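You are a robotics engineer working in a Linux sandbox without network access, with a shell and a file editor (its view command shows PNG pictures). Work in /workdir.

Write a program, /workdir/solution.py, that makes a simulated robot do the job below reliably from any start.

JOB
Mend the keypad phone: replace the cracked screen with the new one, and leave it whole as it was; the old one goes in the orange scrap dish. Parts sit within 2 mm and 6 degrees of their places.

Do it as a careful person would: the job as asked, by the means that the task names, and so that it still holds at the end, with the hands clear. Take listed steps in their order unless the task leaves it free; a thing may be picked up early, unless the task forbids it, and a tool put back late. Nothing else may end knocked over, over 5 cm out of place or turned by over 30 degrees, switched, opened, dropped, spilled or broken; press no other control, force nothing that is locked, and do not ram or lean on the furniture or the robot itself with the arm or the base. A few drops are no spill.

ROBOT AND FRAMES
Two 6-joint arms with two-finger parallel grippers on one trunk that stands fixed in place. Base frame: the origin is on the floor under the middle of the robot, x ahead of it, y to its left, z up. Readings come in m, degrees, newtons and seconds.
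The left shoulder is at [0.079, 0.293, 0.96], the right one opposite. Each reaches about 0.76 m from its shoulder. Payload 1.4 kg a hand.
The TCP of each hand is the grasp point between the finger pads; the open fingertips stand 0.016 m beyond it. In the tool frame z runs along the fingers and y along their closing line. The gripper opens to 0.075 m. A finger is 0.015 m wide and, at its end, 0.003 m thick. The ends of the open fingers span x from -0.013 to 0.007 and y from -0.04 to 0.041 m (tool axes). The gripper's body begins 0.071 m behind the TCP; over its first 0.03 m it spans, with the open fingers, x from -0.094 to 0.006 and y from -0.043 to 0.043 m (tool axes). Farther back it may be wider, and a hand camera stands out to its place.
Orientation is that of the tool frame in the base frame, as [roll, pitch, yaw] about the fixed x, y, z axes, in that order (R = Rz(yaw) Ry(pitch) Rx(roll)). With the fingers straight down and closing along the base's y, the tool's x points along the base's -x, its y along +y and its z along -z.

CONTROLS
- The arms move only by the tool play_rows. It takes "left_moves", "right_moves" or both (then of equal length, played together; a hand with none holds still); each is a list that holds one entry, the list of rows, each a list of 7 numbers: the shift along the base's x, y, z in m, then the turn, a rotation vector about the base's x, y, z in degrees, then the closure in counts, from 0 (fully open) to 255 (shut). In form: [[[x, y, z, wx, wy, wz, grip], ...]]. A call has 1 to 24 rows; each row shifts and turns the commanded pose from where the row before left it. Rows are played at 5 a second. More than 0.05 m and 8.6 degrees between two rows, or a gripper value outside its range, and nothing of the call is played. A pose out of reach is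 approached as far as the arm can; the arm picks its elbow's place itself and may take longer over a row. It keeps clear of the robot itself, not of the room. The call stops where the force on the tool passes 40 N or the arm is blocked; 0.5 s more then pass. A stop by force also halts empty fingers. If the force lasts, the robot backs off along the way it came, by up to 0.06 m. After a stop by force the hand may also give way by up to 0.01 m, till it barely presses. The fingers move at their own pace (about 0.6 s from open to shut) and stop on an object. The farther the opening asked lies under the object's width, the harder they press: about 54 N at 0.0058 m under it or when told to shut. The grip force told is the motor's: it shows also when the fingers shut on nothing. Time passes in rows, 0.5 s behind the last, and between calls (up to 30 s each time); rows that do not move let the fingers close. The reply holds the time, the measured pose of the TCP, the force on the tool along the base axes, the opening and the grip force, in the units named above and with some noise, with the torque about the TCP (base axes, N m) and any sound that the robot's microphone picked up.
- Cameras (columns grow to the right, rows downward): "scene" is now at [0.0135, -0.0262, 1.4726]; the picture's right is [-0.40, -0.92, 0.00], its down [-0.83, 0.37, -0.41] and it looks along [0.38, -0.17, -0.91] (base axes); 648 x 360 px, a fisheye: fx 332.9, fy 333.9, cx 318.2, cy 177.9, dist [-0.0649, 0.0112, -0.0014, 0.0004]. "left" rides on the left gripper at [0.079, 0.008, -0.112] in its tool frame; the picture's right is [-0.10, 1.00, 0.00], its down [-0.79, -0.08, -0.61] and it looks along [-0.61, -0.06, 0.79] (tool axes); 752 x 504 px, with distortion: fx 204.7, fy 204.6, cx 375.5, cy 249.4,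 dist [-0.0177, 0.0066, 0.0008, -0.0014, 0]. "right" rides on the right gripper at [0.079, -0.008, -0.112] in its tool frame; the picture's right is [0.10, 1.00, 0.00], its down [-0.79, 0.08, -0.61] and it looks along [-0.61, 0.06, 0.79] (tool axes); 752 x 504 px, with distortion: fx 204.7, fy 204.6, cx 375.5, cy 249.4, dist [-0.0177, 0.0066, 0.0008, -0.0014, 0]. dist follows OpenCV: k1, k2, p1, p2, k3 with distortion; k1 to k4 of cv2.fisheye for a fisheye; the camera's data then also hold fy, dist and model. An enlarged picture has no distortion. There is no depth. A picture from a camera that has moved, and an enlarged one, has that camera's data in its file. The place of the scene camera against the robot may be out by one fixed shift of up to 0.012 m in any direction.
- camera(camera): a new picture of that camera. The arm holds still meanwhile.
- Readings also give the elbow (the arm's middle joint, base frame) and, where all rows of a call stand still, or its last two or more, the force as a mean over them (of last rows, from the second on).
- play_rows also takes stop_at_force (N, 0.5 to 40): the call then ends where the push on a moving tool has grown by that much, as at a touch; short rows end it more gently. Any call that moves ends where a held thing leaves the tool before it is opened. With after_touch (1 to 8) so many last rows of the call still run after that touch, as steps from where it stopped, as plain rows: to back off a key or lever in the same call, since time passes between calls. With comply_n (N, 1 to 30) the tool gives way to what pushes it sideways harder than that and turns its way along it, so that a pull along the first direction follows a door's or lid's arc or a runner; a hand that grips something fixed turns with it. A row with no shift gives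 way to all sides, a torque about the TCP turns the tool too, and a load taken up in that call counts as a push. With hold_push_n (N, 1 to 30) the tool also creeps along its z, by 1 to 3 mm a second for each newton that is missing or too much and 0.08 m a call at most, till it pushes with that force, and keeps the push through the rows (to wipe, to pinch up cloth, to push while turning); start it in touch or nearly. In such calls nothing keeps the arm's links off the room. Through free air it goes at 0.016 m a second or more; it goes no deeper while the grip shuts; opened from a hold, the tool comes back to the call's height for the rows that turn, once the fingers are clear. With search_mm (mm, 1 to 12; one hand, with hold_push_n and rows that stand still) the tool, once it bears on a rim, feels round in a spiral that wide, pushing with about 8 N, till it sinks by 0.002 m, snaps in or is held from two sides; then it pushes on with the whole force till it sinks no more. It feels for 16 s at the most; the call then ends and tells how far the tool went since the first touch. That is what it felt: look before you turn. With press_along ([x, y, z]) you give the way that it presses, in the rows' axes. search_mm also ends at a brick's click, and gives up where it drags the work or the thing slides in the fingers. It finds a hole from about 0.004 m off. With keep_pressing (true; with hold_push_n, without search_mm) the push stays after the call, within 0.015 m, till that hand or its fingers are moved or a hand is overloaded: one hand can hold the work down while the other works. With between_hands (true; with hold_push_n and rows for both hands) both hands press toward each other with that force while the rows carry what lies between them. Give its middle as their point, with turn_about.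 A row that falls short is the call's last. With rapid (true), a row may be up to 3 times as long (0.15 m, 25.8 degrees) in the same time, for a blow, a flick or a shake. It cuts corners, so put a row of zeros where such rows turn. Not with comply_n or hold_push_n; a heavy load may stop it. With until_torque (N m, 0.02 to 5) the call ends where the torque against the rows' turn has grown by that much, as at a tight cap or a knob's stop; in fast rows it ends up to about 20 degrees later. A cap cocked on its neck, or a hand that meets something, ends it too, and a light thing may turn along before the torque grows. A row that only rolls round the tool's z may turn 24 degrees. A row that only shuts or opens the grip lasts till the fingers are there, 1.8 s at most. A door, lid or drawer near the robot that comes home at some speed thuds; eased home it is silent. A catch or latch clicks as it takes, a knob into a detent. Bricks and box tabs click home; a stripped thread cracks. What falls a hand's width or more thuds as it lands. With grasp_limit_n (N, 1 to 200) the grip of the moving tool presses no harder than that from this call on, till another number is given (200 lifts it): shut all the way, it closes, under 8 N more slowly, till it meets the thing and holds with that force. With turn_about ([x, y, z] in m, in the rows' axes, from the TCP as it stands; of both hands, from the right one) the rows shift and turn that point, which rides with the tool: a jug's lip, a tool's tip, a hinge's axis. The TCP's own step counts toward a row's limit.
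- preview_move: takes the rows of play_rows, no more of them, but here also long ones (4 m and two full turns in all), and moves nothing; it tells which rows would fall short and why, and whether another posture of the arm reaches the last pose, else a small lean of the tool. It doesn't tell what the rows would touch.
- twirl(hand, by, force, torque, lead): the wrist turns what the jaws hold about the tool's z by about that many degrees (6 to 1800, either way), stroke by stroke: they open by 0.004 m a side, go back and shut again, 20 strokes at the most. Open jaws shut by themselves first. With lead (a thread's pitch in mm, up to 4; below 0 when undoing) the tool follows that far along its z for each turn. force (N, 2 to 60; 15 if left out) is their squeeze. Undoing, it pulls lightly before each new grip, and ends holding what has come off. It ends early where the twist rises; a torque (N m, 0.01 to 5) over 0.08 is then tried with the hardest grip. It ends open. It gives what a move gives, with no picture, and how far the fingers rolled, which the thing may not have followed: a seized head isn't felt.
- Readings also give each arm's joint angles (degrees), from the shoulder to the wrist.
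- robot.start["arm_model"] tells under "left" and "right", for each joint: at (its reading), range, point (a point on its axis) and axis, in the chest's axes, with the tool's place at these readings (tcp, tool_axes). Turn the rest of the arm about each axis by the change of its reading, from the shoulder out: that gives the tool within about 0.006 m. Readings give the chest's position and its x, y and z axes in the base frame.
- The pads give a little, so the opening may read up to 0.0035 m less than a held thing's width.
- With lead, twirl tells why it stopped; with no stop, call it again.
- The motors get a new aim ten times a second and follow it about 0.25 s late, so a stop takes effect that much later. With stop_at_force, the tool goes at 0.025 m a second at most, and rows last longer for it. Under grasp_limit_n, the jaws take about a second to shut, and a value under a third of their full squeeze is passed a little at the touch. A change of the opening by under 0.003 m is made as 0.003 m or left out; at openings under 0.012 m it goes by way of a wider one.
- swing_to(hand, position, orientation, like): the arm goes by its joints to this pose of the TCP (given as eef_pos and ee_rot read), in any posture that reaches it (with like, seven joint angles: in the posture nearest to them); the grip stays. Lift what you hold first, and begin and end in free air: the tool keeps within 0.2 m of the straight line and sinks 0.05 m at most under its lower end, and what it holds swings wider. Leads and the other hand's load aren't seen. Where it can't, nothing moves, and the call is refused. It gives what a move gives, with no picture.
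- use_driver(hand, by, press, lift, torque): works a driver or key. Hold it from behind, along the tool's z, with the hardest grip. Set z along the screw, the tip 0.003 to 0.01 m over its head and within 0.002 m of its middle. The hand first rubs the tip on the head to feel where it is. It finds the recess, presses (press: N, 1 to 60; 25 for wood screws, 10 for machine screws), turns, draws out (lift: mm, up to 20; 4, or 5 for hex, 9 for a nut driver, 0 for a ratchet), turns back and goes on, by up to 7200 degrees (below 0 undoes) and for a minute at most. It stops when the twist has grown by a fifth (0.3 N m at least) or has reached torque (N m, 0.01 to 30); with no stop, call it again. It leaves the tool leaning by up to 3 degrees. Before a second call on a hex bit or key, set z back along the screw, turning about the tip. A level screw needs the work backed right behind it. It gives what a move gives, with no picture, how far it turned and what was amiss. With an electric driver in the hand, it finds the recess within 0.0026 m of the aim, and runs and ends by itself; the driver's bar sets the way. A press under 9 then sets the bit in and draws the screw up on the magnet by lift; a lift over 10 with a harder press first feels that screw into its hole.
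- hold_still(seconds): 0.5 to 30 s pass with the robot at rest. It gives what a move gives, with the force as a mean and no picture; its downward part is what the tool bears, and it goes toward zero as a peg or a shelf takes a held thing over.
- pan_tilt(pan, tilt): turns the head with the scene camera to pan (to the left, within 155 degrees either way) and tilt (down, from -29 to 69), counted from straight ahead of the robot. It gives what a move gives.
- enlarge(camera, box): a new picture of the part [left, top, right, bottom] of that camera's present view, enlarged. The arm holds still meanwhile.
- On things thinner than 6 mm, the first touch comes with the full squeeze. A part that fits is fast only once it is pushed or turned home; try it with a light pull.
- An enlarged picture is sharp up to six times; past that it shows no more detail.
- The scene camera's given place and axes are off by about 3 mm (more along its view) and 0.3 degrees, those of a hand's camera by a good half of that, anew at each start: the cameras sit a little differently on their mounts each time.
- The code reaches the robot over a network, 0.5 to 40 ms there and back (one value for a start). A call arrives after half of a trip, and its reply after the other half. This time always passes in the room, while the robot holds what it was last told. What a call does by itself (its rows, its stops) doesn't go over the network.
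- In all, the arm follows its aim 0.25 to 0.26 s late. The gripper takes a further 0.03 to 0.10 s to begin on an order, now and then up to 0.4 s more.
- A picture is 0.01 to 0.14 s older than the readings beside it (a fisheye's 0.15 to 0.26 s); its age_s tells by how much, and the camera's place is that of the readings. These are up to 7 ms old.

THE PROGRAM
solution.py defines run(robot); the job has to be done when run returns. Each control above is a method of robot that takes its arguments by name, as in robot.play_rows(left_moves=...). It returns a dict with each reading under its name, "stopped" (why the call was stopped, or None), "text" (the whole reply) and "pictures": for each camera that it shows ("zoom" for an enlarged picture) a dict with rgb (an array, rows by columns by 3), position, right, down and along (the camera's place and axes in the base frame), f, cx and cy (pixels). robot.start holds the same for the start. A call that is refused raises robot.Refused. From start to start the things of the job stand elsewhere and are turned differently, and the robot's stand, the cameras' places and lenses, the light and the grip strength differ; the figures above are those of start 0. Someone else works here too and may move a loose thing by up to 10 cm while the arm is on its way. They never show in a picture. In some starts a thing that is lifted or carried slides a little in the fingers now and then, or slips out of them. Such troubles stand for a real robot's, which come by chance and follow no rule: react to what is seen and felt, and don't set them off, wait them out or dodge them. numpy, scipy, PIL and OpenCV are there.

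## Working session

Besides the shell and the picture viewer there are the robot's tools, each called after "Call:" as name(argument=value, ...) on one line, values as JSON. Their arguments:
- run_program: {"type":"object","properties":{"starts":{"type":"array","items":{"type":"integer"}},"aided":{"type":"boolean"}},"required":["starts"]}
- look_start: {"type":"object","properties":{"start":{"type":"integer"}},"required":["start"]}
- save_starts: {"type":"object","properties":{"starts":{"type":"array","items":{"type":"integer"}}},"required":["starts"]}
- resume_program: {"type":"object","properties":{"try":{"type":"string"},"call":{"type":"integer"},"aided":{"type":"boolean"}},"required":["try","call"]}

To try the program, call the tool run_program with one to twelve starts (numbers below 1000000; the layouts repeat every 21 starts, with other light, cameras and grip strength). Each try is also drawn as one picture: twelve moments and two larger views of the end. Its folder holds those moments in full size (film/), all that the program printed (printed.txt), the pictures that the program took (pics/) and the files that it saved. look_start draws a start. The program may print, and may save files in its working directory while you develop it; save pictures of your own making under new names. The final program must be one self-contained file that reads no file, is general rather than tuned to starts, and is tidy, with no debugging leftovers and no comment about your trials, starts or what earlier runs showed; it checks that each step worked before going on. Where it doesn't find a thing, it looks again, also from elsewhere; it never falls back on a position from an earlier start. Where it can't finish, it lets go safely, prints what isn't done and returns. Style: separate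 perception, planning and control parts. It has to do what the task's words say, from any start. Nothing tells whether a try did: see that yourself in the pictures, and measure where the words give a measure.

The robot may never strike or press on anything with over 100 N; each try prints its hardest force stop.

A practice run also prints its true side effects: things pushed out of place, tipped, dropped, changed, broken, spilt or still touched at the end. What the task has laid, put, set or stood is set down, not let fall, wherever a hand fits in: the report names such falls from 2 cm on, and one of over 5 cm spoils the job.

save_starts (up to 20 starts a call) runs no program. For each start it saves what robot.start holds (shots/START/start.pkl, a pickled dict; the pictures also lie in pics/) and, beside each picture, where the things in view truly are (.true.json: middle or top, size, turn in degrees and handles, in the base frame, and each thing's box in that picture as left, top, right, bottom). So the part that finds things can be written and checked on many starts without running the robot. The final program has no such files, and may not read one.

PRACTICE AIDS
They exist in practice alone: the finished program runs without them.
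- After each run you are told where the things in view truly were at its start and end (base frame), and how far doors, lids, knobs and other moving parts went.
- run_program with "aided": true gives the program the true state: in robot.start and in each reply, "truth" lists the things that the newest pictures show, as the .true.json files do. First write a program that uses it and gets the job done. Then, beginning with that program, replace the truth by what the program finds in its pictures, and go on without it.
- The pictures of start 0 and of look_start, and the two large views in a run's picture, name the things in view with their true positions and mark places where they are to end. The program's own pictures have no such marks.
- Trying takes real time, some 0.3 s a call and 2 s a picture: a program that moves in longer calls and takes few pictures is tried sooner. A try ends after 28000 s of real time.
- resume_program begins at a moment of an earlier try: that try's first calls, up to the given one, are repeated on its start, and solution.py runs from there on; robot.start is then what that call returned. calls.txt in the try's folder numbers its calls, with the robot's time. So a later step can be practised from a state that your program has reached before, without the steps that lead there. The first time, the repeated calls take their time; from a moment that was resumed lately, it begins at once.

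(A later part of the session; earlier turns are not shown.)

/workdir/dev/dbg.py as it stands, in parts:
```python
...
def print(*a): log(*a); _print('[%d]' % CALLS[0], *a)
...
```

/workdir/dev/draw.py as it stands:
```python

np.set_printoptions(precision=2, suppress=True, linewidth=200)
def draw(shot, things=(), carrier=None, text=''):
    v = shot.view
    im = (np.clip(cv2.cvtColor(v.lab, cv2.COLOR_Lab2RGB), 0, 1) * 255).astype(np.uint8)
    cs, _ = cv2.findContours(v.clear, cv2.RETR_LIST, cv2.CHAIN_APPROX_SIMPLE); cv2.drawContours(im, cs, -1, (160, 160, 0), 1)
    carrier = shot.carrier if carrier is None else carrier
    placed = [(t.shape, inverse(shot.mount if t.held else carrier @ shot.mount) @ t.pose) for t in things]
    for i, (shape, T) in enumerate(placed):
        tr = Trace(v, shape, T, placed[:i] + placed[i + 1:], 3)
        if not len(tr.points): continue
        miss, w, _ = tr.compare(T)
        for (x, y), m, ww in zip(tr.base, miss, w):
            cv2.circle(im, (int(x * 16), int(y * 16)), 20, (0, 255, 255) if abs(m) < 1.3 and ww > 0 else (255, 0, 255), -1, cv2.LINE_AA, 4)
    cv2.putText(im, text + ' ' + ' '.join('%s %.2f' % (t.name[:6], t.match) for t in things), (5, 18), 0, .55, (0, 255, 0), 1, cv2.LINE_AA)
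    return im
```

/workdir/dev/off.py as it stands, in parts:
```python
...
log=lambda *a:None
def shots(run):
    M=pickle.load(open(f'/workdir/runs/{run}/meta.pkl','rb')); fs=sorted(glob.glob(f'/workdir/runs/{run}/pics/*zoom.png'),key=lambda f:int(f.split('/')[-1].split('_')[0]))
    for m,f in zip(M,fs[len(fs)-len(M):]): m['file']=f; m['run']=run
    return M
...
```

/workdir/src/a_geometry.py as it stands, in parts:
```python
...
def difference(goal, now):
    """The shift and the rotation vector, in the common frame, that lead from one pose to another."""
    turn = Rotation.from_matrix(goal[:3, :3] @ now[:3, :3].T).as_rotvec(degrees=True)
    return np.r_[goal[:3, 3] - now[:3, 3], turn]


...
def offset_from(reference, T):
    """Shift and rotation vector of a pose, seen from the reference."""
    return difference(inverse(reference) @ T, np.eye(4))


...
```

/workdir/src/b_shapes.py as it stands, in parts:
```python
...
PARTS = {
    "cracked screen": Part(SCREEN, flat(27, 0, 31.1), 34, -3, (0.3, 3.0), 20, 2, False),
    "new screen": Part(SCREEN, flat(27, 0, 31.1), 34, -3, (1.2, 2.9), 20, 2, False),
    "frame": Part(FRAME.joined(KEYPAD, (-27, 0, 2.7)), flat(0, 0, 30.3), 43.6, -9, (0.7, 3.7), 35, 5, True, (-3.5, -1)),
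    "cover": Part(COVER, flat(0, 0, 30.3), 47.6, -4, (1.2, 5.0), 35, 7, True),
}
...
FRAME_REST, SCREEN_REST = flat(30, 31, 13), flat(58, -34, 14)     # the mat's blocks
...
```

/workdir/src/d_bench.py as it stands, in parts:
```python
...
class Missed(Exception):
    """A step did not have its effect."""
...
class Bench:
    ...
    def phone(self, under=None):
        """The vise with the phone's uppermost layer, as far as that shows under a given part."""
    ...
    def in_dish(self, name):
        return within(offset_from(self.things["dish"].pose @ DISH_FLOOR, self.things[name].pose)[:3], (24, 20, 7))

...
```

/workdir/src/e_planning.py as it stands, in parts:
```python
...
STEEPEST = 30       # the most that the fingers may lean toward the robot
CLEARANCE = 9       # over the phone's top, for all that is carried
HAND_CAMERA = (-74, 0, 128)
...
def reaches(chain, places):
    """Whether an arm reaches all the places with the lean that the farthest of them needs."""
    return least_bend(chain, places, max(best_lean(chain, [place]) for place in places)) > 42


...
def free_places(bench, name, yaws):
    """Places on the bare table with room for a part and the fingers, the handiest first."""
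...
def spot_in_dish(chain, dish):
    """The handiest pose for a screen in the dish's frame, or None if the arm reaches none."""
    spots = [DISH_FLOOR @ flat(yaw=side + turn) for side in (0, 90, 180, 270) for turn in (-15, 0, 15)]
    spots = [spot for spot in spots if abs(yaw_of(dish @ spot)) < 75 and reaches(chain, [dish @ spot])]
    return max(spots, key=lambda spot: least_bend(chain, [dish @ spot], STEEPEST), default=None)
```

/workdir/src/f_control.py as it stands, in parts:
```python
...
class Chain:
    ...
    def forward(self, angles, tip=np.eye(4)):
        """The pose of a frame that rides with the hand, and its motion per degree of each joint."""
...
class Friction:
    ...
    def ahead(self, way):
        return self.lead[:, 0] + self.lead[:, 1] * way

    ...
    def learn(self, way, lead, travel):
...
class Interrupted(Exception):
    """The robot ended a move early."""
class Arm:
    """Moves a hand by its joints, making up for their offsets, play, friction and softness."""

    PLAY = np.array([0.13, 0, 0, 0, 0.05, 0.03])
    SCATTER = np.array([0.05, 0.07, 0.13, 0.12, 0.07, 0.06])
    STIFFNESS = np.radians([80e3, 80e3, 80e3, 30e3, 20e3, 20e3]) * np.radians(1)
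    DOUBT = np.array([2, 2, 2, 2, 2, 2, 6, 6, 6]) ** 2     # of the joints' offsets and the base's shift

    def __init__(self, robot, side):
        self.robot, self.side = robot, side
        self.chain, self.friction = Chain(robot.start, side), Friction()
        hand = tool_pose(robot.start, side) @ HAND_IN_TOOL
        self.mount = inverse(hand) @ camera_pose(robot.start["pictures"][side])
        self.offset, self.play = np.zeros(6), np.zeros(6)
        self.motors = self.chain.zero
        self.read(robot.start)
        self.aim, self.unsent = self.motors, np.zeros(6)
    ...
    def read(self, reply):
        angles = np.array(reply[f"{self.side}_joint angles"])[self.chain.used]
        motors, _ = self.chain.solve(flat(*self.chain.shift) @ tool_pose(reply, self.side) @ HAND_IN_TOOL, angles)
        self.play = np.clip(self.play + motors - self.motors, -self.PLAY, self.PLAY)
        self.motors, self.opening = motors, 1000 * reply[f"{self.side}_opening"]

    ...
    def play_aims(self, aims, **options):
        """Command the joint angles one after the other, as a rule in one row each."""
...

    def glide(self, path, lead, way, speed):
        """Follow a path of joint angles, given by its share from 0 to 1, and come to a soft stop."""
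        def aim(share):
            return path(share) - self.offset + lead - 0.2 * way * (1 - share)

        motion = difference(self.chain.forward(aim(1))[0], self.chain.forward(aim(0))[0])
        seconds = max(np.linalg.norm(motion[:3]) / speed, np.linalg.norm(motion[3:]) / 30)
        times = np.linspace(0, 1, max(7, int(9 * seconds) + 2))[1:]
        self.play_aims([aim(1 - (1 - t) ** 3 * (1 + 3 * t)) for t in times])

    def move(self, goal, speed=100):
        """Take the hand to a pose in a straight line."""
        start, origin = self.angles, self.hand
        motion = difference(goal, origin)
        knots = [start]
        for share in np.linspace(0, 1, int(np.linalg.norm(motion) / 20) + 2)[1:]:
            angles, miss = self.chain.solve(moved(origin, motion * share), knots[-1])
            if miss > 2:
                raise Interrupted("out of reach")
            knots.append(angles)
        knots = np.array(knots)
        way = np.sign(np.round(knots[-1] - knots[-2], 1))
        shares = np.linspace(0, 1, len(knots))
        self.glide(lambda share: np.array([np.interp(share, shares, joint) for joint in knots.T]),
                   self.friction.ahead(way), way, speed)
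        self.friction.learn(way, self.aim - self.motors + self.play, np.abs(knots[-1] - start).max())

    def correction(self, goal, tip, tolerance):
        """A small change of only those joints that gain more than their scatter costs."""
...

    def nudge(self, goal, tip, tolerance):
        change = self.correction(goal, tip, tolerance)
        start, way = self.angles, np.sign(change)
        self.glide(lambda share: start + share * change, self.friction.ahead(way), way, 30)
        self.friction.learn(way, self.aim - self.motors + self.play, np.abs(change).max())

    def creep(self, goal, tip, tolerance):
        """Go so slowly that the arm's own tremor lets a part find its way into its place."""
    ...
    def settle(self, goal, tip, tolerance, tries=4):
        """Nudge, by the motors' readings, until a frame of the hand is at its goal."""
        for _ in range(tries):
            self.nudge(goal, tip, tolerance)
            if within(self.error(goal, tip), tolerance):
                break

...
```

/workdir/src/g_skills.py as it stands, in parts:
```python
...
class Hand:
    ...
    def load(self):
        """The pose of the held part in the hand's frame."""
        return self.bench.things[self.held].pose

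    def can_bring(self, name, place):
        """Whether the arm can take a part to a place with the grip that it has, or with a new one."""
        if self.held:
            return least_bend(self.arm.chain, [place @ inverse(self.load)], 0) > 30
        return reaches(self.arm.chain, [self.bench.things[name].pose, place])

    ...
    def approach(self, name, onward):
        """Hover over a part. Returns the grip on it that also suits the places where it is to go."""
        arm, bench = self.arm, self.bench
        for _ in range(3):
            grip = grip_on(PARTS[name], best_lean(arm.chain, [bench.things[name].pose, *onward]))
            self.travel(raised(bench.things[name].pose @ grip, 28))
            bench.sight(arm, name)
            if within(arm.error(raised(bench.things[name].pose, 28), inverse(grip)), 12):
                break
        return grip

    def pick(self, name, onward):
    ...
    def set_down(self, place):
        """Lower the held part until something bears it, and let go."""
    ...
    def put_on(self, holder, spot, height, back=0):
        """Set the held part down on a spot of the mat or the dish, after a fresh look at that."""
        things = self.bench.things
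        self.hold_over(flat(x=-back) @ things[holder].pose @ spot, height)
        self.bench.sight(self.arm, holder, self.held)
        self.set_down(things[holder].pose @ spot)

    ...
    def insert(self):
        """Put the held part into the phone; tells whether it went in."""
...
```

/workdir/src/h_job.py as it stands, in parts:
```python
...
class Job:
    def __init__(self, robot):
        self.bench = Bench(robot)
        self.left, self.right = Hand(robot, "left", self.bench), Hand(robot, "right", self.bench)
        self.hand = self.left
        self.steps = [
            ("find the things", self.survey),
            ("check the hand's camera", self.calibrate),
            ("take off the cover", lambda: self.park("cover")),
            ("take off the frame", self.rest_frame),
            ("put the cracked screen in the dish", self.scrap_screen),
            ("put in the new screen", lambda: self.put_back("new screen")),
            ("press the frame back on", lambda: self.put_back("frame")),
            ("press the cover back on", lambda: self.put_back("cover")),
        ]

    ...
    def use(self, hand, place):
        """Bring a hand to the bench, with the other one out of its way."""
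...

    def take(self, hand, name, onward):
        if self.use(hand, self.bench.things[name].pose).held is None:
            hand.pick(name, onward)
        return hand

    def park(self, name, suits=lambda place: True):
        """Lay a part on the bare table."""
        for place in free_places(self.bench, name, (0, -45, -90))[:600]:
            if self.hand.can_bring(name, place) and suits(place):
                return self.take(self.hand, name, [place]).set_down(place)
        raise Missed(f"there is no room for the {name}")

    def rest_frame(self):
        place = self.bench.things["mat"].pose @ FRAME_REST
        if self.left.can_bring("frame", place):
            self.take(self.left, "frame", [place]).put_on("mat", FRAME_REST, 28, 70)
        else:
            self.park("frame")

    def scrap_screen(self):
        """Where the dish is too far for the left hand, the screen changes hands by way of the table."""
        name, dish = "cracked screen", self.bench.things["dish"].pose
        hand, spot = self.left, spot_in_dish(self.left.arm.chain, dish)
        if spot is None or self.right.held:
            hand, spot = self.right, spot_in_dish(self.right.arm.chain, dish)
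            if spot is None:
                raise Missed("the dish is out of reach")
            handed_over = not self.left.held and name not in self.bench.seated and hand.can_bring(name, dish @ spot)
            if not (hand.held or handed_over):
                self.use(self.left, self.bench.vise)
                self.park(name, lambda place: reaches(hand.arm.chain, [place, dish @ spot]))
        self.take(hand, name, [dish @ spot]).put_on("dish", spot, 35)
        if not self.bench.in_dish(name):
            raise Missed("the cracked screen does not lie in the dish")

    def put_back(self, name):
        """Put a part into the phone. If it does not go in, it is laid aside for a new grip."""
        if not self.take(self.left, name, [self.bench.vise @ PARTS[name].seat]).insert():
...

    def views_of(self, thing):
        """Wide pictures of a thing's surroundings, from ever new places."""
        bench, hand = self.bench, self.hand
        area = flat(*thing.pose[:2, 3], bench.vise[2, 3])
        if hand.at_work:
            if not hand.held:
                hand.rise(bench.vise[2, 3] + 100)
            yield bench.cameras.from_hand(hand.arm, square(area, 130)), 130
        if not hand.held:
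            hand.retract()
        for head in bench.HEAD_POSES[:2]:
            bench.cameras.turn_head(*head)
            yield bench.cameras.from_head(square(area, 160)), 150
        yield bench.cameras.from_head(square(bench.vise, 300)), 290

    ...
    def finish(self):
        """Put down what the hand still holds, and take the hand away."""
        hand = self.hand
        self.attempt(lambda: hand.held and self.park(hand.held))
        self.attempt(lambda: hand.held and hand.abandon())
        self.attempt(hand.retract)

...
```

```bash
cd /workdir; ls dev; cat dev/dbg.py dev/res.sh dev/sum.sh dev/raw.py; ls runs | tail -60 | tr '\n' ' '
```

```text
ba.py
ba2.py
ba3.py
ba4.py
base.py
build.sh
dbg.py
draw.py
ds.py
dv.py
e1.py
e10.py
e11.py
e12.py
e13.py
e14.py
e15.py
e2.py
e3.py
e4.py
e5.py
e6.py
e7.py
e8.py
e9.py
exp.py
kin.py
mk.sh
mont.py
off.py
ortho.py
raw.py
raw2.py
res.sh
sum.sh
t1.py
t10.py
t11.py
t12.py
t13.py
t14.py
t15.py
t16.py
t17.py
t18.py
t19.py
t2.py
t20.py
t21.py
t22.py
t23.py
t24.py
t25.py
t26.py
t3.py
t4.py
t5.py
t6.py
t7.py
t8.py
t9.py
tr.py
vis.py

import pickle, time, base64, zlib
np.set_printoptions(precision=2, suppress=True, linewidth=200)
CALLS = [0]
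LOG = open('log.txt', 'w')
_print = print
def log(*a): _print('[%d]' % CALLS[0], *[round(x, 2) if isinstance(x, float) else x for x in a], file=LOG, flush=True)
def print(*a): log(*a); _print('[%d]' % CALLS[0], *a)
class Counted:
    def __init__(s, robot): s._r = robot; s.start = robot.start; s.Refused = robot.Refused; s.last = robot.start
    def __getattr__(s, n):
        f = getattr(s._r, n)
        def g(**k):
            CALLS[0] += 1; s.last = r = f(**k); return r
        return g
SHOTS, META = [], []
def _dump(): _flush(); pickle.dump(META, open('meta.pkl', 'wb'))
_fh, _fd, _fit, _find = Cameras.from_hand, Cameras.from_head, Shot.fit, Shot.find
def _flush():
    while SHOTS:
        sh = SHOTS.pop(0); best = {}
        for t, carrier, T in sh.fits:
            if t.match >= best.get(t.name, (t,))[0].match: best[t.name] = (t, T)
        META.append(dict(call=sh.call, mount=sh.mount, carrier=sh.carrier, f=sh.view.f, centre=sh.view.centre, clear=np.packbits(sh.view.clear), fits={k: (T, t.match, t.held) for k, (t, T) in best.items()}))
        s2 = Shot(sh.view, np.eye(4)); ths = [replace(t, pose=T, held=False) for t, T in best.values()]
        cv2.imwrite('v%03d.jpg' % sh.call, draw(s2, ths, text=str(sh.call))[:, :, ::-1])
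def _new(f):
    def g(*a, **k):
        _flush(); sh = f(*a, **k); sh.fits = []; sh.call = CALLS[0]; SHOTS.append(sh); return sh
    return g
Cameras.from_hand, Cameras.from_head = _new(_fh), _new(_fd)
def _fit2(self, thing, others=(), method=adjust):
    r = _fit(self, thing, others, method)
    if hasattr(self, 'fits'): self.fits.append((r, self.carrier, self.seen(r)))
    return r
Shot.fit = _fit2
def freeze(job):
    bench = job.bench
    d = dict(calls=CALLS[0], steps=job.left_steps, side=job.hand.arm.side, bench=dict(rest={k: v for k, v in bench.__dict__.items() if k not in ('cameras', 'things')}, things={k: (t.pose, t.held, t.match) for k, t in bench.things.items()},
             lenses={k: {a: (b.shape if a == 'rgb' else b) for a, b in v.items()} for k, v in bench.cameras.lenses.items()}),
             hands=[dict(hand={k: v for k, v in h.__dict__.items() if k not in ('arm', 'bench')}, chain=h.arm.chain.__dict__, friction=h.arm.friction.__dict__, arm={k: v for k, v in h.arm.__dict__.items() if k not in ('robot', 'chain', 'friction')}) for h in (job.left, job.right)])
    open('state%03d.txt' % CALLS[0], 'w').write(base64.b64encode(zlib.compress(pickle.dumps(d))).decode())
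def thaw(robot, text):
    d = pickle.loads(zlib.decompress(base64.b64decode(text))); CALLS[0] = d['calls']; b = d['bench']
    new = lambda c, dd: (lambda o: (o.__dict__.update(dd), o)[1])(c.__new__(c))
    lenses = {k: {a: (np.zeros(x) if a == 'rgb' else x) for a, x in v.items()} for k, v in b['lenses'].items()}
    shapes = dict(mat=MAT, dish=DISH, keypad=KEYPAD, **{k: p.shape for k, p in PARTS.items() if k != 'keypad'})
    bench = new(Bench, dict(b['rest'], cameras=new(Cameras, dict(robot=robot, lenses=lenses)),
                            things={k: Thing(k, shapes[k], p, LOOSE, h, m) for k, (p, h, m) in b['things'].items()}))
    hands = {h['arm']['side']: new(Hand, dict(h['hand'], bench=bench, arm=new(Arm, dict(h['arm'], robot=robot, chain=new(Chain, h['chain']), friction=new(Friction, h['friction']))))) for h in d['hands']}
    g = globals(); B, H = Bench, Hand
    g['Bench'], g['Hand'] = (lambda r: bench), (lambda r, side, b: hands[side])
    job = Job(robot); g['Bench'], g['Hand'] = B, H
    job.hand = hands[d['side']]; job.steps = job.steps[len(job.steps) - d['steps']:]
    return job
def run(robot):
    robot = Counted(robot); job = thaw(robot, STATE) if 'STATE' in globals() else Job(robot)
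    def wrap(i, text, f):
        def g(*a):
            job.left_steps = n - i; log('==', text, robot.last.get('time_s'))
            if job.bench.vise is not None: freeze(job)
            return f(*a)
        return g
    n = len(job.steps); job.steps = [(*s[:-1], wrap(i, s[0], s[-1])) for i, s in enumerate(job.steps)]
    try: job.run()
    finally: _dump(); log('cpu', time.process_time())
#!/bin/bash
# usage: res.sh run state [script]
cd /workdir; echo "STATE='$(cat runs/$1/state$2.txt)'" > /tmp/state.py; dev/build.sh dev/draw.py dev/dbg.py /tmp/state.py $3
#!/bin/bash
for r in /workdir/runs/$1_start*; do echo $(basename $r) $(grep -c "\] grip" $r/log.txt) grips, $(grep -c "slide" $r/log.txt) slides, $(grep -c "sink" $r/log.txt) sinks, snaps: $(grep "snap$" $r/log.txt | cut -d' ' -f3 | tr '\n' ' ') presses $(grep -c "press 0.7" $r/log.txt) $(grep cpu $r/log.txt); done
exec(open('/workdir/dev/off.py').read())
M={m['call']:m for m in shots(sys.argv[1])}
ims=[np.array(Image.open(M[int(c)]['file']).convert('RGB')) for c in sys.argv[3:]]
for im,c in zip(ims,sys.argv[3:]): cv2.putText(im,c,(5,18),0,.6,(0,255,0),1)
montage(ims,int(sys.argv[2]))
042_start19 042_start20 043_start15 044_start15 045_start15 046_start16 047_start16 048_start19 049_start19 050_start16 051_start16 052_start16 053_start21 053_start22 053_start23 053_start24 053_start25 053_start26 053_start27 053_start28 053_start32 053_start36 053_start37 053_start40 054_start29 054_start30 054_start31 054_start33 054_start34 054_start35 054_start38 054_start39 054_start41 054_start42 054_start43 054_start44 055_start45 055_start46 055_start47 055_start48 055_start49 055_start50 055_start51 055_start52 055_start53 055_start54 055_start55 055_start56 056_start57 056_start58 056_start59 056_start60 056_start61 056_start62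 056_start63 056_start64 056_start65 056_start66 056_start67 056_start68 
```

```bash
cd /workdir; ls runs/054_start43 | head -30; cat runs/054_start43/printed.txt; sed -n 70,100p runs/054_start43/calls.txt | cut -c1-200; cat dev/off.py
```

```text
calls.txt
film
film.png
log.txt
meta.pkl
pics
printed.txt
solution.py
state006.txt
state017.txt
state041.txt
state069.txt
state092.txt
state119.txt
state132.txt
state145.txt
state158.txt
state171.txt
v005.jpg
v006.jpg
v008.jpg
v011.jpg
v013.jpg
v015.jpg
v017.jpg
v021.jpg
v023.jpg
v027.jpg
v029.jpg
v034.jpg
[108] Trouble: stopped in row 9 (left hand): the held thing left the tool; the commanded pose is now the measured one.
[124] Trouble: the new screen is not where it was expected.
[137] Trouble: the new screen is not where it was expected.
[150] Trouble: the new screen is not where it was expected.
[163] Trouble: the new screen is not where it was expected.
[176] Trouble: the new screen is not where it was expected.
[178] Not done: put in the new screen; press the frame back on; press the cover back on.
70 103.5 s play_rows
71 105.3 s play_rows
72 109.2 s play_rows
73 109.2 s enlarge
74 111.6 s play_rows
75 111.6 s enlarge
76 117.0 s play_rows
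77 118.3 s play_rows
78 119.4 s play_rows
79 119.4 s enlarge
80 121.4 s play_rows
81 121.4 s enlarge
82 126.3 s play_rows
83 126.3 s enlarge
84 128.3 s play_rows
85 128.3 s enlarge
86 130.2 s play_rows
87 135.5 s play_rows
88 136.8 s play_rows
89 138.0 s play_rows
90 138.9 s play_rows
91 140.6 s play_rows
92 140.6 s enlarge
93 142.0 s play_rows
94 143.7 s play_rows
95 149.0 s play_rows
96 150.2 s play_rows
97 151.9 s play_rows
98 151.9 s enlarge
99 153.9 s play_rows
100 153.9 s enlarge
import pickle,glob,time,sys,json
for f in sorted(glob.glob('/workdir/src/*.py')): exec(compile(open(f).read(),f,'exec'))
exec(open('/workdir/dev/draw.py').read())
from PIL import Image
log=lambda *a:None
def shots(run):
    M=pickle.load(open(f'/workdir/runs/{run}/meta.pkl','rb')); fs=sorted(glob.glob(f'/workdir/runs/{run}/pics/*zoom.png'),key=lambda f:int(f.split('/')[-1].split('_')[0]))
    for m,f in zip(M,fs[len(fs)-len(M):]): m['file']=f; m['run']=run
    return M
def mk(m):
    v=View(dict(rgb=np.array(Image.open(m['file']).convert('RGB')),f=m['f'],cx=m['centre'][0],cy=m['centre'][1]))
    v.clear=np.unpackbits(m['clear'])[:v.clear.size].reshape(v.clear.shape)
    return Shot(v,np.eye(4))
def steps(run):
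    return [(int(l.split(']')[0][1:]),l.split('== ')[1].rsplit(' ',1)[0]) for l in open(f'/workdir/runs/{run}/log.txt') if '==' in l]
def montage(ims,cols,out='/tmp/m.png',W=2000):
    h=max(i.shape[0] for i in ims); w=max(i.shape[1] for i in ims); rows=-(-len(ims)//cols)
    M=np.zeros((h*rows,w*cols,3),np.uint8)
    for k,i in enumerate(ims): M[k//cols*h:k//cols*h+i.shape[0],k%cols*w:k%cols*w+i.shape[1]]=i
    if M.shape[1]>W: M=cv2.resize(M,None,fx=W/M.shape[1],fy=W/M.shape[1],interpolation=cv2.INTER_AREA)
    cv2.imwrite(out,M[:,:,::-1])
```

View /workdir/start0/pics/000_scene.png

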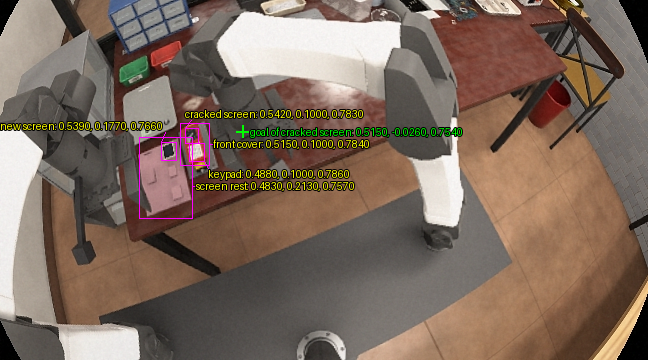

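```bash
cd /workdir; sed -n '/press the cover/,$p' runs/055_start51/log.txt | head -40; ls runs/055_start51/ | tr '\n' ' '; sed -n 195,225p runs/055_start51/calls.txt; cat dev/e11.py; cat dev/draw.py
```

```text
[197] == press the cover back on None
[209] grip cover 46.8 3.49 4.51 0.94
[216]   seen [ -1.9  -37.61   9.62  -7.21  -0.5   -1.43] [ -4.01   3.5  -27.52] 0.96
[221]   seen [23.18 24.25  1.69  4.09  4.81 -0.14] [-18.96   8.17 -32.81] 0.47
[226]   seen [-0.15  8.37 -2.54  1.06 -0.71  0.41] [-19.32   8.05 -32.06] 0.47
[231]   seen [ 0.09  8.03 -2.12  0.9  -0.91  0.58] [-19.67   8.04 -31.36] 0.45
[236] sink
[237]   seen [-17.27   6.41  10.24   1.65   4.08   3.09] [ -3.31   2.87 -35.33] 0.96
[238] sink
[239]   seen [-15.19   8.81   8.33   2.84   1.96   0.13] [ -3.41   2.78 -33.14] 0.96
[243]   seen [-15.23   8.98  -1.56   2.28   2.14  -0.02] [ -3.43   2.78 -32.21] 0.97
[248]   seen [-10.3    8.86  -2.67   1.35   0.65   0.15] [ -3.31   2.63 -30.79] 0.96
[253]   seen [-9.09  8.87 -2.58  1.47  0.95  0.09] [ -3.5    2.71 -29.65] 0.96
[258]   seen [-9.    8.79 -2.57  1.66  0.9   0.13] [ -3.65   2.83 -28.29] 0.97
[263] sink
[264]   seen [-8.95  8.76  6.92  0.9   0.4   0.09] [ -3.79   2.93 -26.05] 0.97
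[265] sink
[266]   seen [-8.92  8.76  7.03  1.12  0.61  0.12] [ -3.88   3.04 -24.5 ] 0.97
[270]   seen [-8.94  8.62 -2.02  1.58  1.66  0.22] [ -3.92   3.07 -24.01] 0.98
[275]   seen [-8.98  8.71 -2.62  1.66  1.05  0.16] [ -3.91   3.05 -23.67] 0.97
[280]   seen [-8.95  8.63 -2.32  1.59  1.36  0.25] [ -4.     3.14 -22.68] 0.97
[285]   seen [-9.01  8.69 -2.59  1.67  1.03  0.12] [ -3.99   3.14 -21.76] 0.98
[290] sink
[291]   seen [-9.06  8.67  7.01  0.91  0.51  0.15] [ -3.97   3.08 -20.37] 0.98
[292] sink
[293]   seen [-9.12  8.65  7.26  1.24  0.76  0.18] [ -3.95   3.08 -18.98] 0.97
[305] touch cover [  6.28 -32.79   5.43  -7.65  -0.39  -2.06]
[309] Trouble: the cover did not go into its place.
[310] == press the cover back on 504.1
[334] Trouble: the cover is not where it was expected.
[338] == press the cover back on None
[348] grip cover 46.8 3.97 3.7 0.95
[355]   seen [-0.41  1.66 -0.74 -0.01 -0.49  0.2 ] [ -2.4    3.96 -30.39] 0.96
[360]   seen [ 1.17  0.04  0.97 -0.3  -0.85  0.19] [ -2.42   3.97 -30.4 ] 0.96
[363]   seen [-0.62 -0.06 -0.45  0.01 -0.24 -0.08] [ -2.41   3.95 -30.37] 0.96
[366]   seen [-0.55 -0.11  0.75  0.26 -0.08 -0.13] [ -2.41   3.95 -30.37] 0.96
[370] sink
[371]   seen [ 0.42 -0.18  1.54  0.38  0.63  0.05] [ -2.46   4.   -30.38] 0.97
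[372] press 0.7 [ 0.23 -0.36  1.18  0.04  0.08  0.02] 
[373] press 4 [-0.22 -0.04  0.1  -0.07 -0.12  0.02] 
calls.txt film film.png log.txt meta.pkl pics printed.txt solution.py state006.txt state017.txt state039.txt state065.txt state100.txt state124.txt state158.txt state197.txt state310.txt state338.txt v005.jpg v006.jpg v008.jpg v011.jpg v013.jpg v015.jpg v017.jpg v021.jpg v023.jpg v028.jpg v030.jpg v033.jpg v039.jpg v043.jpg v045.jpg v051.jpg v053.jpg v055.jpg v058.jpg v065.jpg v069.jpg v071.jpg v078.jpg v080.jpg v083.jpg v089.jpg v093.jpg v096.jpg v100.jpg v104.jpg v106.jpg v110.jpg v112.jpg v115.jpg v117.jpg v124.jpg v128.jpg v131.jpg v133.jpg v137.jpg v139.jpg v142.jpg v144.jpg v148.jpg v153.jpg v157.jpg v158.jpg v162.jpg v164.jpg v169.jpg v171.jpg v174.jpg v176.jpg v181.jpg v186.jpg v188.jpg v196.jpg v197.jpg v202.jpg v204.jpg v209.jpg v211.jpg v214.jpg v216.jpg v221.jpg v226.jpg v231.jpg v237.jpg v239.jpg v243.jpg v248.jpg v253.jpg v258.jpg v264.jpg v266.jpg v270.jpg v275.jpg v280.jpg v285.jpg v291.jpg v293.jpg v299.jpg v309.jpg v315.jpg v319.jpg v323.jpg v325.jpg v334.jpg v338.jpg v342.jpg v344.jpg v348.jpg v350.jpg v353.jpg v355.jpg v360.jpg v363.jpg v366.jpg v371.jpg v380.jpg v381.jpg 195 309.0 s play_rows
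196 309.0 s enlarge
197 309.2 s enlarge
198 310.2 s play_rows
199 312.1 s play_rows
200 315.1 s play_rows
201 316.8 s play_rows
202 316.8 s enlarge
203 318.7 s play_rows
204 318.8 s enlarge
205 320.5 s play_rows
206 322.3 s play_rows
207 323.2 s play_rows
208 324.4 s play_rows
209 324.4 s enlarge
210 326.2 s play_rows
211 326.2 s enlarge
212 328.0 s play_rows
213 330.9 s play_rows
214 330.9 s enlarge
215 334.5 s play_rows
216 334.5 s enlarge
217 337.8 s play_rows
218 340.7 s play_rows
219 343.6 s play_rows
220 346.2 s play_rows
221 346.2 s enlarge
222 349.3 s play_rows
223 351.6 s play_rows
224 353.3 s play_rows
225 355.1 s play_rows

_ga = Counted.__getattr__
def _ga2(s, n):
    g = _ga(s, n)
    def h(**k):
        r = g(**k)
        if n == 'play_rows' and (r['stopped'] or 'reach' in r['text']):
            log('ROWS', {a: (np.array(b).round(4).tolist() if 'moves' in a else b) for a, b in k.items()})
            log('TEXT', r['text'])
            if CALLS[0] > 101: raise SystemExit
        return r
    return h
Counted.__getattr__ = _ga2

np.set_printoptions(precision=2, suppress=True, linewidth=200)
def draw(shot, things=(), carrier=None, text=''):
    v = shot.view
    im = (np.clip(cv2.cvtColor(v.lab, cv2.COLOR_Lab2RGB), 0, 1) * 255).astype(np.uint8)
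    cs, _ = cv2.findContours(v.clear, cv2.RETR_LIST, cv2.CHAIN_APPROX_SIMPLE); cv2.drawContours(im, cs, -1, (160, 160, 0), 1)
    carrier = shot.carrier if carrier is None else carrier
    placed = [(t.shape, inverse(shot.mount if t.held else carrier @ shot.mount) @ t.pose) for t in things]
    for i, (shape, T) in enumerate(placed):
        tr = Trace(v, shape, T, placed[:i] + placed[i + 1:], 3)
        if not len(tr.points): continue
        miss, w, _ = tr.compare(T)
        for (x, y), m, ww in zip(tr.base, miss, w):
            cv2.circle(im, (int(x * 16), int(y * 16)), 20, (0, 255, 255) if abs(m) < 1.3 and ww > 0 else (255, 0, 255), -1, cv2.LINE_AA, 4)
    cv2.putText(im, text + ' ' + ' '.join('%s %.2f' % (t.name[:6], t.match) for t in things), (5, 18), 0, .55, (0, 255, 0), 1, cv2.LINE_AA)
    return im
```

```bash
cd /workdir; cat > /tmp/a.py <<'E'
exec(open('/workdir/dev/off.py').read())
M={m['call']:m for m in shots('055_start51')}
for c in (197,202,204,209,211,214,216):
    m=M[c]; print(c,'hand',difference(m['carrier'],np.eye(4)))
    for k,(T,ma,held) in m['fits'].items():
        W=m['carrier']@m['mount']@T; print('   ',k,round(ma,2),held,difference(W,np.eye(4)))
E
python3 /tmp/a.py; python3 dev/raw.py 055_start51 3 204 211 214 216 221 197
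```

```text
197 hand [497.7   54.71 804.78   0.07 -28.52   0.1 ]
    phone 0.94 False [506.91  55.79 750.2    0.    -0.     0.14]
    frame 0.88 False [506.86  55.74 780.75   0.    -0.2    0.08]
202 hand [423.07 -42.69 785.74  -0.69 -28.39   0.7 ]
    cover 0.97 False [425.95 -40.11 751.4   -0.27  -0.16   0.38]
204 hand [422.84 -40.91 765.1   -0.32 -28.49   0.42]
    cover 0.96 False [425.95 -39.83 751.51  -0.2   -0.24   0.48]
209 hand [421.71 -40.3  756.    -0.29 -27.73   0.67]
    cover 0.94 True [425.89 -40.22 752.54  -0.24  -0.32   0.44]
211 hand [422.3  -40.98 769.62  -0.34 -27.76   0.76]
    cover 0.97 True [426.47 -40.93 766.18  -0.3   -0.34   0.51]
214 hand [493.58  18.67 805.33  -6.56 -26.32  -0.13]
    cover 0.96 True [497.55  18.19 801.8   -6.11   1.1   -1.79]
    phone 0.96 False [506.91  55.79 750.2    0.     0.     0.14]
216 hand [501.07  18.67 803.54  -7.53 -27.99   0.59]
    cover 0.96 True [505.1   18.17 800.11  -7.21  -0.51  -1.29]
    phone 0.95 False [506.91  55.79 750.2    0.     0.     0.14]
```

View /tmp/m.png

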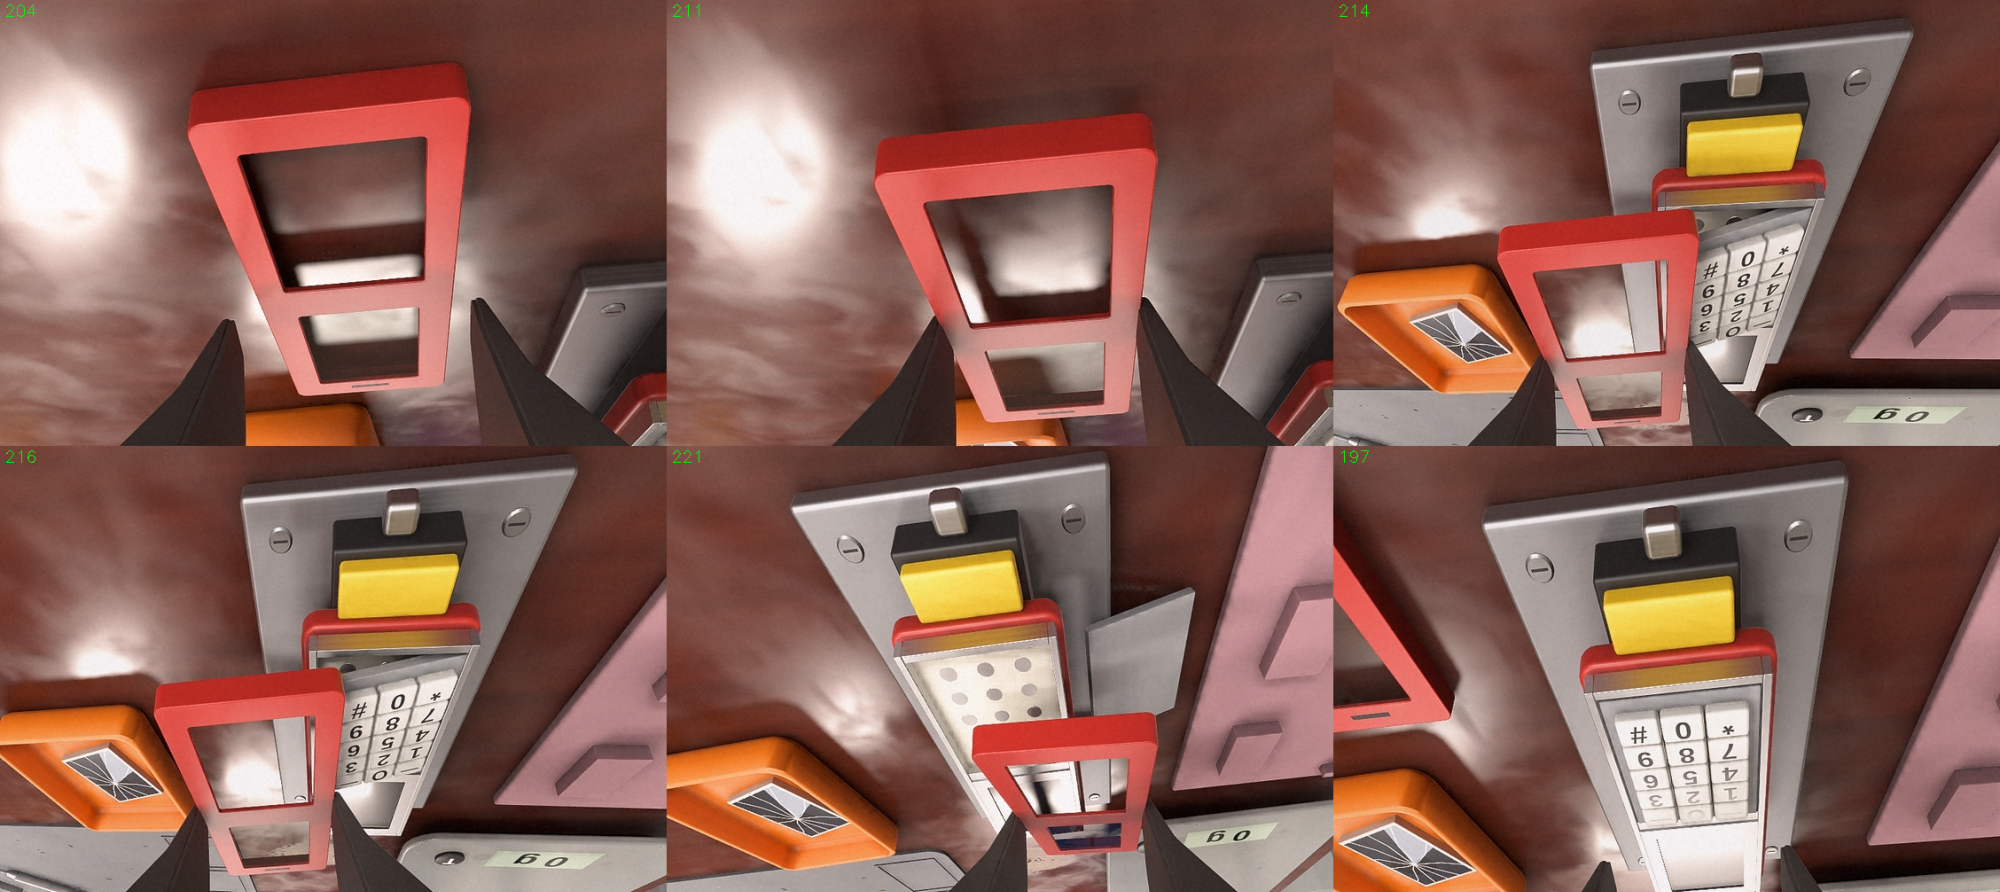

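```bash
cd /workdir; cat > dev/t27.py <<'E'
exec(open('/workdir/dev/off.py').read())
import os
for run in sorted(os.listdir('/workdir/runs')):
    if run[:3] not in sys.argv[1:]: continue
    M=pickle.load(open(f'/workdir/runs/{run}/meta.pkl','rb')); last={}
    for m in M:
        held={k:v for k,v in m['fits'].items() if v[2] and k!='fingers'}
        for k in list(last):
            if k not in held: del last[k]
        for k,(T,ma,_) in held.items():
            P=m['mount']@T
            if k in last:
                d=offset_from(last[k][0],P)
                if (np.abs(d[:3]).max()>1.0 or np.abs(d[3:]).max()>2.5) and ma>0.7 and last[k][1]>0.7: print(run,k,last[k][2],m['call'],d,round(ma,2))
            last[k]=(P,ma,m['call'])
E
python3 dev/t27.py 053 054 055 056 | head -70
```

```text
053_start22 cover 173 177 [-0.3  -0.09 -2.53 -0.17  1.11 -0.04] 0.98
053_start23 new screen 123 128 [-0.77  0.04  0.13  0.15  4.24  0.01] 0.79
053_start25 new screen 117 119 [-0.63 -0.17 -0.67 -0.36  2.84 -0.67] 0.9
053_start26 new screen 114 119 [-0.7   0.03  0.32 -0.23  3.66 -0.07] 0.87
053_start27 new screen 108 111 [-0.31 -0.08 -1.94 -0.31  1.98 -0.03] 0.93
053_start27 new screen 113 118 [-0.42  0.02 -0.14 -0.16  3.25 -0.02] 0.92
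053_start27 new screen 129 134 [-0.32  0.01 -0.15 -0.2   2.61 -0.02] 0.95
053_start28 new screen 110 115 [-0.54  0.03  0.15 -0.1   2.59 -0.03] 0.81
053_start36 new screen 151 156 [-0.95  0.04  0.1  -0.14  4.5   0.01] 0.84
053_start37 new screen 119 124 [-0.81  0.05  0.26 -0.21  2.97 -0.13] 0.84
053_start40 new screen 154 159 [-1.35  0.1   0.47 -0.02  3.56  0.06] 0.83
054_start31 new screen 154 159 [-1.17  0.06  0.35 -0.19  4.45 -0.14] 0.88
054_start33 new screen 111 116 [-0.33 -0.02  0.61 -0.89  3.38 -0.09] 0.97
054_start35 new screen 121 123 [-0.9   0.14 -0.89  0.81  4.01  0.46] 0.95
054_start38 new screen 168 173 [-0.9   0.06  0.35 -0.22  3.89 -0.05] 0.87
054_start39 cracked screen 85 88 [ 1.78 -0.02  0.2   0.57 -3.43  0.77] 0.72
054_start41 new screen 161 166 [-0.76  0.02  0.2  -0.22  4.61 -0.04] 0.85
055_start47 cracked screen 109 111 [-1.76 -0.03 -0.3  -0.24  0.6  -0.14] 0.72
055_start47 new screen 145 150 [-0.58  0.01  0.09 -0.22  2.98 -0.04] 0.89
055_start50 cracked screen 82 84 [ 0.05 -0.14 -1.14 -0.22  1.93 -0.04] 0.94
055_start50 new screen 114 119 [-0.25 -0.02  0.65 -0.69  3.56 -0.08] 0.97
055_start51 new screen 148 153 [-1.29  0.09  0.42 -0.46  4.54 -0.28] 0.91
055_start52 new screen 164 169 [-0.7   0.02  0.18 -0.28  2.75 -0.2 ] 0.82
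055_start53 new screen 152 157 [-0.82  0.07  0.27 -0.19  2.67 -0.15] 0.74
055_start55 new screen 134 139 [-0.35  0.    0.01 -0.26  2.69  0.  ] 0.93
055_start56 new screen 108 113 [ 0.44 -0.14  1.13 -0.85 -0.16 -0.58] 0.85
055_start56 new screen 113 115 [-1.03  0.14 -1.06  0.52  4.65  0.44] 0.96
056_start58 new screen 140 145 [-1.16  0.06  0.37 -0.38  4.07 -0.14] 0.9
056_start59 cracked screen 107 110 [ 0.36 -0.02 -1.85 -0.02 -3.35 -0.01] 0.96
056_start59 new screen 144 149 [-0.94  0.03  0.23 -0.73  3.85 -0.21] 0.84
056_start60 cracked screen 102 105 [ 1.01 -0.2  -0.59  0.03 -0.34  0.02] 0.72
056_start60 new screen 160 165 [-0.61  0.02  0.18 -0.18  3.56 -0.13] 0.95
056_start61 new screen 141 146 [-0.95  0.04  0.03 -0.12  4.09  0.  ] 0.85
056_start62 cracked screen 78 80 [-1.92 -0.02 -0.3  -0.1   0.42 -0.14] 0.74
056_start62 cracked screen 80 83 [ 1.08 -0.16 -0.58  0.11 -0.17  0.24] 0.77
056_start62 new screen 150 155 [ 0.29 -0.11  1.55 -0.86 -0.57 -0.54] 0.78
056_start63 new screen 110 115 [ 0.19  0.05  0.32 -0.46  4.38 -0.59] 0.72
056_start63 new screen 115 117 [-1.09 -0.03 -0.09  0.1  -1.21  0.36] 0.77
056_start65 new screen 127 132 [-0.99 -0.05 -0.22 -0.51  4.9  -0.2 ] 0.82
056_start66 new screen 134 139 [-0.5  -0.02  0.13 -0.37  3.53 -0.1 ] 0.88
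056_start67 new screen 111 114 [ 0.59  0.12  1.26  0.42 -4.91  0.56] 0.82
056_start67 new screen 116 118 [-0.46  0.05 -1.26  0.09  3.93  0.01] 0.84
056_start67 new screen 120 125 [-0.26  0.02 -0.2  -0.2   3.84 -0.05] 0.73
056_start68 new screen 142 147 [-1.05  0.    0.29 -0.52  3.72 -0.25] 0.81
```

```bash
cd /workdir; cp -r src /tmp/src_v1; mkdir -p dev/old; cp -r src dev/old/v1; python3 - <<'E'
import re
def sub(f,a,b):
    s=open(f).read(); assert s.count(a)==1,(f,a,s.count(a)); open(f,'w').write(s.replace(a,b))
sub('src/e_planning.py',"CLEARANCE = 9       #","CLEARANCE = 16      #")
sub('src/f_control.py','''    def glide(self, path, lead, way, speed):
        """Follow a path of joint angles, given by its share from 0 to 1, and come to a soft stop."""
        def aim(share):
            return path(share) - self.offset + lead - 0.2 * way * (1 - share)

        motion = difference(self.chain.forward(aim(1))[0], self.chain.forward(aim(0))[0])
        seconds = max(np.linalg.norm(motion[:3]) / speed, np.linalg.norm(motion[3:]) / 30)
        times = np.linspace(0, 1, max(7, int(9 * seconds) + 2))[1:]
        self.play_aims([aim(1 - (1 - t) ** 3 * (1 + 3 * t)) for t in times])
''','''    def glide(self, knots, way, speed):
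        """Pass through a row of joint angles and come to a soft stop, each joint from its given way."""
        def aim(share):
            angles = [np.interp(share, np.linspace(0, 1, len(knots)), joint) for joint in np.transpose(knots)]
            return angles - self.offset + self.friction.ahead(way) - 0.2 * way * (1 - share)

        goal = self.chain.forward(knots[-1])[0]
        motion = difference(goal, self.hand)
        seconds = max(np.linalg.norm(motion[:3]) / speed, np.linalg.norm(motion[3:]) / 30)
        times = np.linspace(0, 1, max(7, int(9 * seconds) + 2))[1:]
        self.play_aims([aim(1 - (1 - t) ** 3 * (1 + 3 * t)) for t in times])
        log("  end", self.side, np.linalg.norm(motion[:3]), np.linalg.norm(difference(goal, self.hand)[:3]))
        if np.linalg.norm(difference(goal, self.hand)[:3]) > self.HELD_UP:
            raise Interrupted("something holds the hand up")
        self.friction.learn(way, self.aim - self.motors + self.play, np.abs(knots[-1] - knots[0]).max())
''')
sub('src/f_control.py','''        start, origin = self.angles, self.hand
        motion = difference(goal, origin)
        knots = [start]
''','''        knots, origin = [self.angles], self.hand
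        motion = difference(goal, origin)
''')
sub('src/f_control.py','''        knots = np.array(knots)
        way = np.sign(np.round(knots[-1] - knots[-2], 1))
        shares = np.linspace(0, 1, len(knots))
        self.glide(lambda share: np.array([np.interp(share, shares, joint) for joint in knots.T]),
                   self.friction.ahead(way), way, speed)
        self.friction.learn(way, self.aim - self.motors + self.play, np.abs(knots[-1] - start).max())
''','''        self.glide(knots, np.sign(np.round(knots[-1] - knots[-2], 1)), speed)
''')
sub('src/f_control.py','''    def nudge(self, goal, tip, tolerance):
        change = self.correction(goal, tip, tolerance)
        start, way = self.angles, np.sign(change)
        self.glide(lambda share: start + share * change, self.friction.ahead(way), way, 30)
        self.friction.learn(way, self.aim - self.motors + self.play, np.abs(change).max())

''','')
sub('src/f_control.py','''            self.nudge(goal, tip, tolerance)
''','''            change = self.correction(goal, tip, tolerance)
            self.glide([self.angles, self.angles + change], np.sign(change), 30)
''')
sub('src/f_control.py','''     # of the joints' offsets and the base's shift
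''','''     # of the joints' offsets and the base's shift
    HELD_UP = 22    # friction and weight alone do not keep the hand this far from its goal
''')
sub('src/h_job.py','''    def take(self, hand, name, onward):
        if self.use(hand, self.bench.things[name].pose).held is None:
            hand.pick(name, onward)
        return hand

    def park(self, name, suits=lambda place: True):
        """Lay a part on the bare table."""
        for place in free_places(self.bench, name, (0, -45, -90))[:600]:
            if self.hand.can_bring(name, place) and suits(place):
                return self.take(self.hand, name, [place]).set_down(place)
        raise Missed(f"there is no room for the {name}")
''','''    def grasp(self, hand, name, place):
        """Have a part in a hand, with a grip that suits the place where it is to go."""
        if self.use(hand, self.bench.things[name].pose).held is None:
            hand.pick(name, place)
        return hand

    def park(self, hand, name, suits=lambda place: True):
        """Lay a part on the bare table."""
        for place in free_places(self.bench, name, (0, -45, -90))[:600]:
            if hand.can_bring(name, place) and suits(place):
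                return self.grasp(hand, name, place).set_down(place)
        raise Missed(f"there is no room for the {name}")

    def take(self, hand, name, place):
        """Grasp a part; where the hand cannot get at it, the other one passes it on by way of the table."""
        other = self.right if hand is self.left else self.left
        if name in self.bench.seated:
            passed_on = hand is self.right
        else:
            lies = self.bench.things[name].pose
            passed_on = other.held or not (hand.held or hand.can_bring(name, place)) and other.can_bring(name, lies)
        if passed_on:
            self.park(other, name, lambda spot: reaches(hand.arm.chain, [spot, place]))
        return self.grasp(hand, name, place)
''')
sub('src/h_job.py','''            self.take(self.left, "frame", [place]).put_on("mat", FRAME_REST, 28, 70)
        else:
            self.park("frame")
''','''            self.grasp(self.left, "frame", place).put_on("mat", FRAME_REST, 28, 70)
        else:
            self.park(self.left, "frame")
''')
s=open('src/h_job.py').read()
a=s.index('    def scrap_screen'); b=s.index('    def views_of')
s=s[:a]+'''    def scrap_screen(self):
        name, dish = "cracked screen", self.bench.things["dish"].pose
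        for hand in (self.right, self.left) if self.right.held else (self.left, self.right):
            spot = spot_in_dish(hand.arm.chain, dish)
            if spot is not None:
                self.take(hand, name, dish @ spot).put_on("dish", spot, 35)
                break
        if not self.bench.in_dish(name):
            raise Missed("the cracked screen does not lie in the dish")

    def put_back(self, name):
        """Put a part into the phone. If it does not go in, it is laid aside for a new grip."""
        if not self.take(self.left, name, self.bench.vise @ PARTS[name].seat).insert():
            if self.left.held:
                self.park(self.left, name)
            raise Missed(f"the {name} did not go into its place")

'''+s[b:]
s=s.replace('lambda: self.park("cover")','lambda: self.park(self.left, "cover")').replace('self.park(hand.held)','self.park(hand, hand.held)')
open('src/h_job.py','w').write(s)
sub('src/g_skills.py','''Returns the grip on it that also suits the places where it is to go."""''','''Returns a grip on it that also suits the place where it is to go."""''')
sub('src/g_skills.py','[bench.things[name].pose, *onward]','[bench.things[name].pose, onward]')
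E
cat > dev/t28.py <<'E'
exec(open('/workdir/dev/off.py').read())
E
dev/res.sh 056_start65 $(ls runs/056_start65 | grep state | sed 's/state//;s/.txt//' | awk '$1>=165' | head -1); grep -n "==\|Trouble" runs/056_start65/log.txt | head -20
```

```text
1:[0] == find the things 0.0
2:[6] == check the hand's camera None
3:[17] == take off the cover None
6:[40] == take off the frame None
12:[84] == put the cracked screen in the dish None
15:[108] == put in the new screen None
21:[137] == press the frame back on None
31:[165] == press the cover back on None
32:[170] Trouble: the cover is not where it was expected.
33:[174] == press the cover back on None
34:[175] Trouble: out of reach.
35:[176] == press the cover back on 254.1
36:[177] Trouble: out of reach.
37:[178] == press the cover back on 256.0
38:[179] Trouble: out of reach.
39:[180] == press the cover back on 258.0
40:[181] Trouble: out of reach.
41:[182] == press the cover back on 259.9
42:[183] Trouble: out of reach.
```

Call:
resume_program(try="056_start65", call=165)

```text
start 65: the program ran to its end; ended at 351 s after 69 calls; force stops 0; side effects: none; picture: runs/057_start65/film.png
truly, at the start (base frame, m): new screen middle [0.446, 0.132, 0.766], turned -86.0 degrees; keypad middle [0.388, 0.0, 0.786], turned -90.0 degrees; front cover middle [0.415, 0.0, 0.784], turned -90.0 degrees; cracked screen middle [0.442, 0.0, 0.783], turned -90.0 degrees; orange scrap dish top [0.334, -0.184, 0.754], turned -124.0 degrees; scrap dish middle [0.334, -0.184, 0.76], turned -124.0 degrees; screen rest middle [0.386, 0.162, 0.757], turned -86.0 degrees; kitchen scale tare button middle [0.534, 0.065, 0.769], slid to -0.0 (shut 0.0, open 0.002); kitchen scale middle [0.62, 0.12, 0.759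], turned -90.0 degrees
truly, at the end (base frame, m): new screen middle [0.442, 0.0, 0.783], turned -90.0 degrees; keypad middle [0.388, 0.0, 0.786], turned -90.0 degrees; screen frame middle [0.415, 0.0, 0.783], turned -90.0 degrees; front cover middle [0.415, 0.0, 0.784], turned -90.0 degrees; cracked screen middle [0.335, -0.184, 0.756], turned -140.0 degrees; orange scrap dish top [0.334, -0.185, 0.754], turned -124.0 degrees; scrap dish middle [0.334, -0.185, 0.76], turned -124.0 degrees; screen rest middle [0.386, 0.162, 0.757], turned -86.0 degrees
truly, parts that move: kitchen scale tare button slides from 0 (shut) to 2 (open) mm: -0 at the start, -0 to -0 on the way, -0 at the end; tweezer leg turns from 0 (shut) to 3 (open) degrees: -0 at the start, -0 to -0 on the way, -0 at the end
[170] Trouble: the cover is not where it was expected.
[234] The phone is mended.
```

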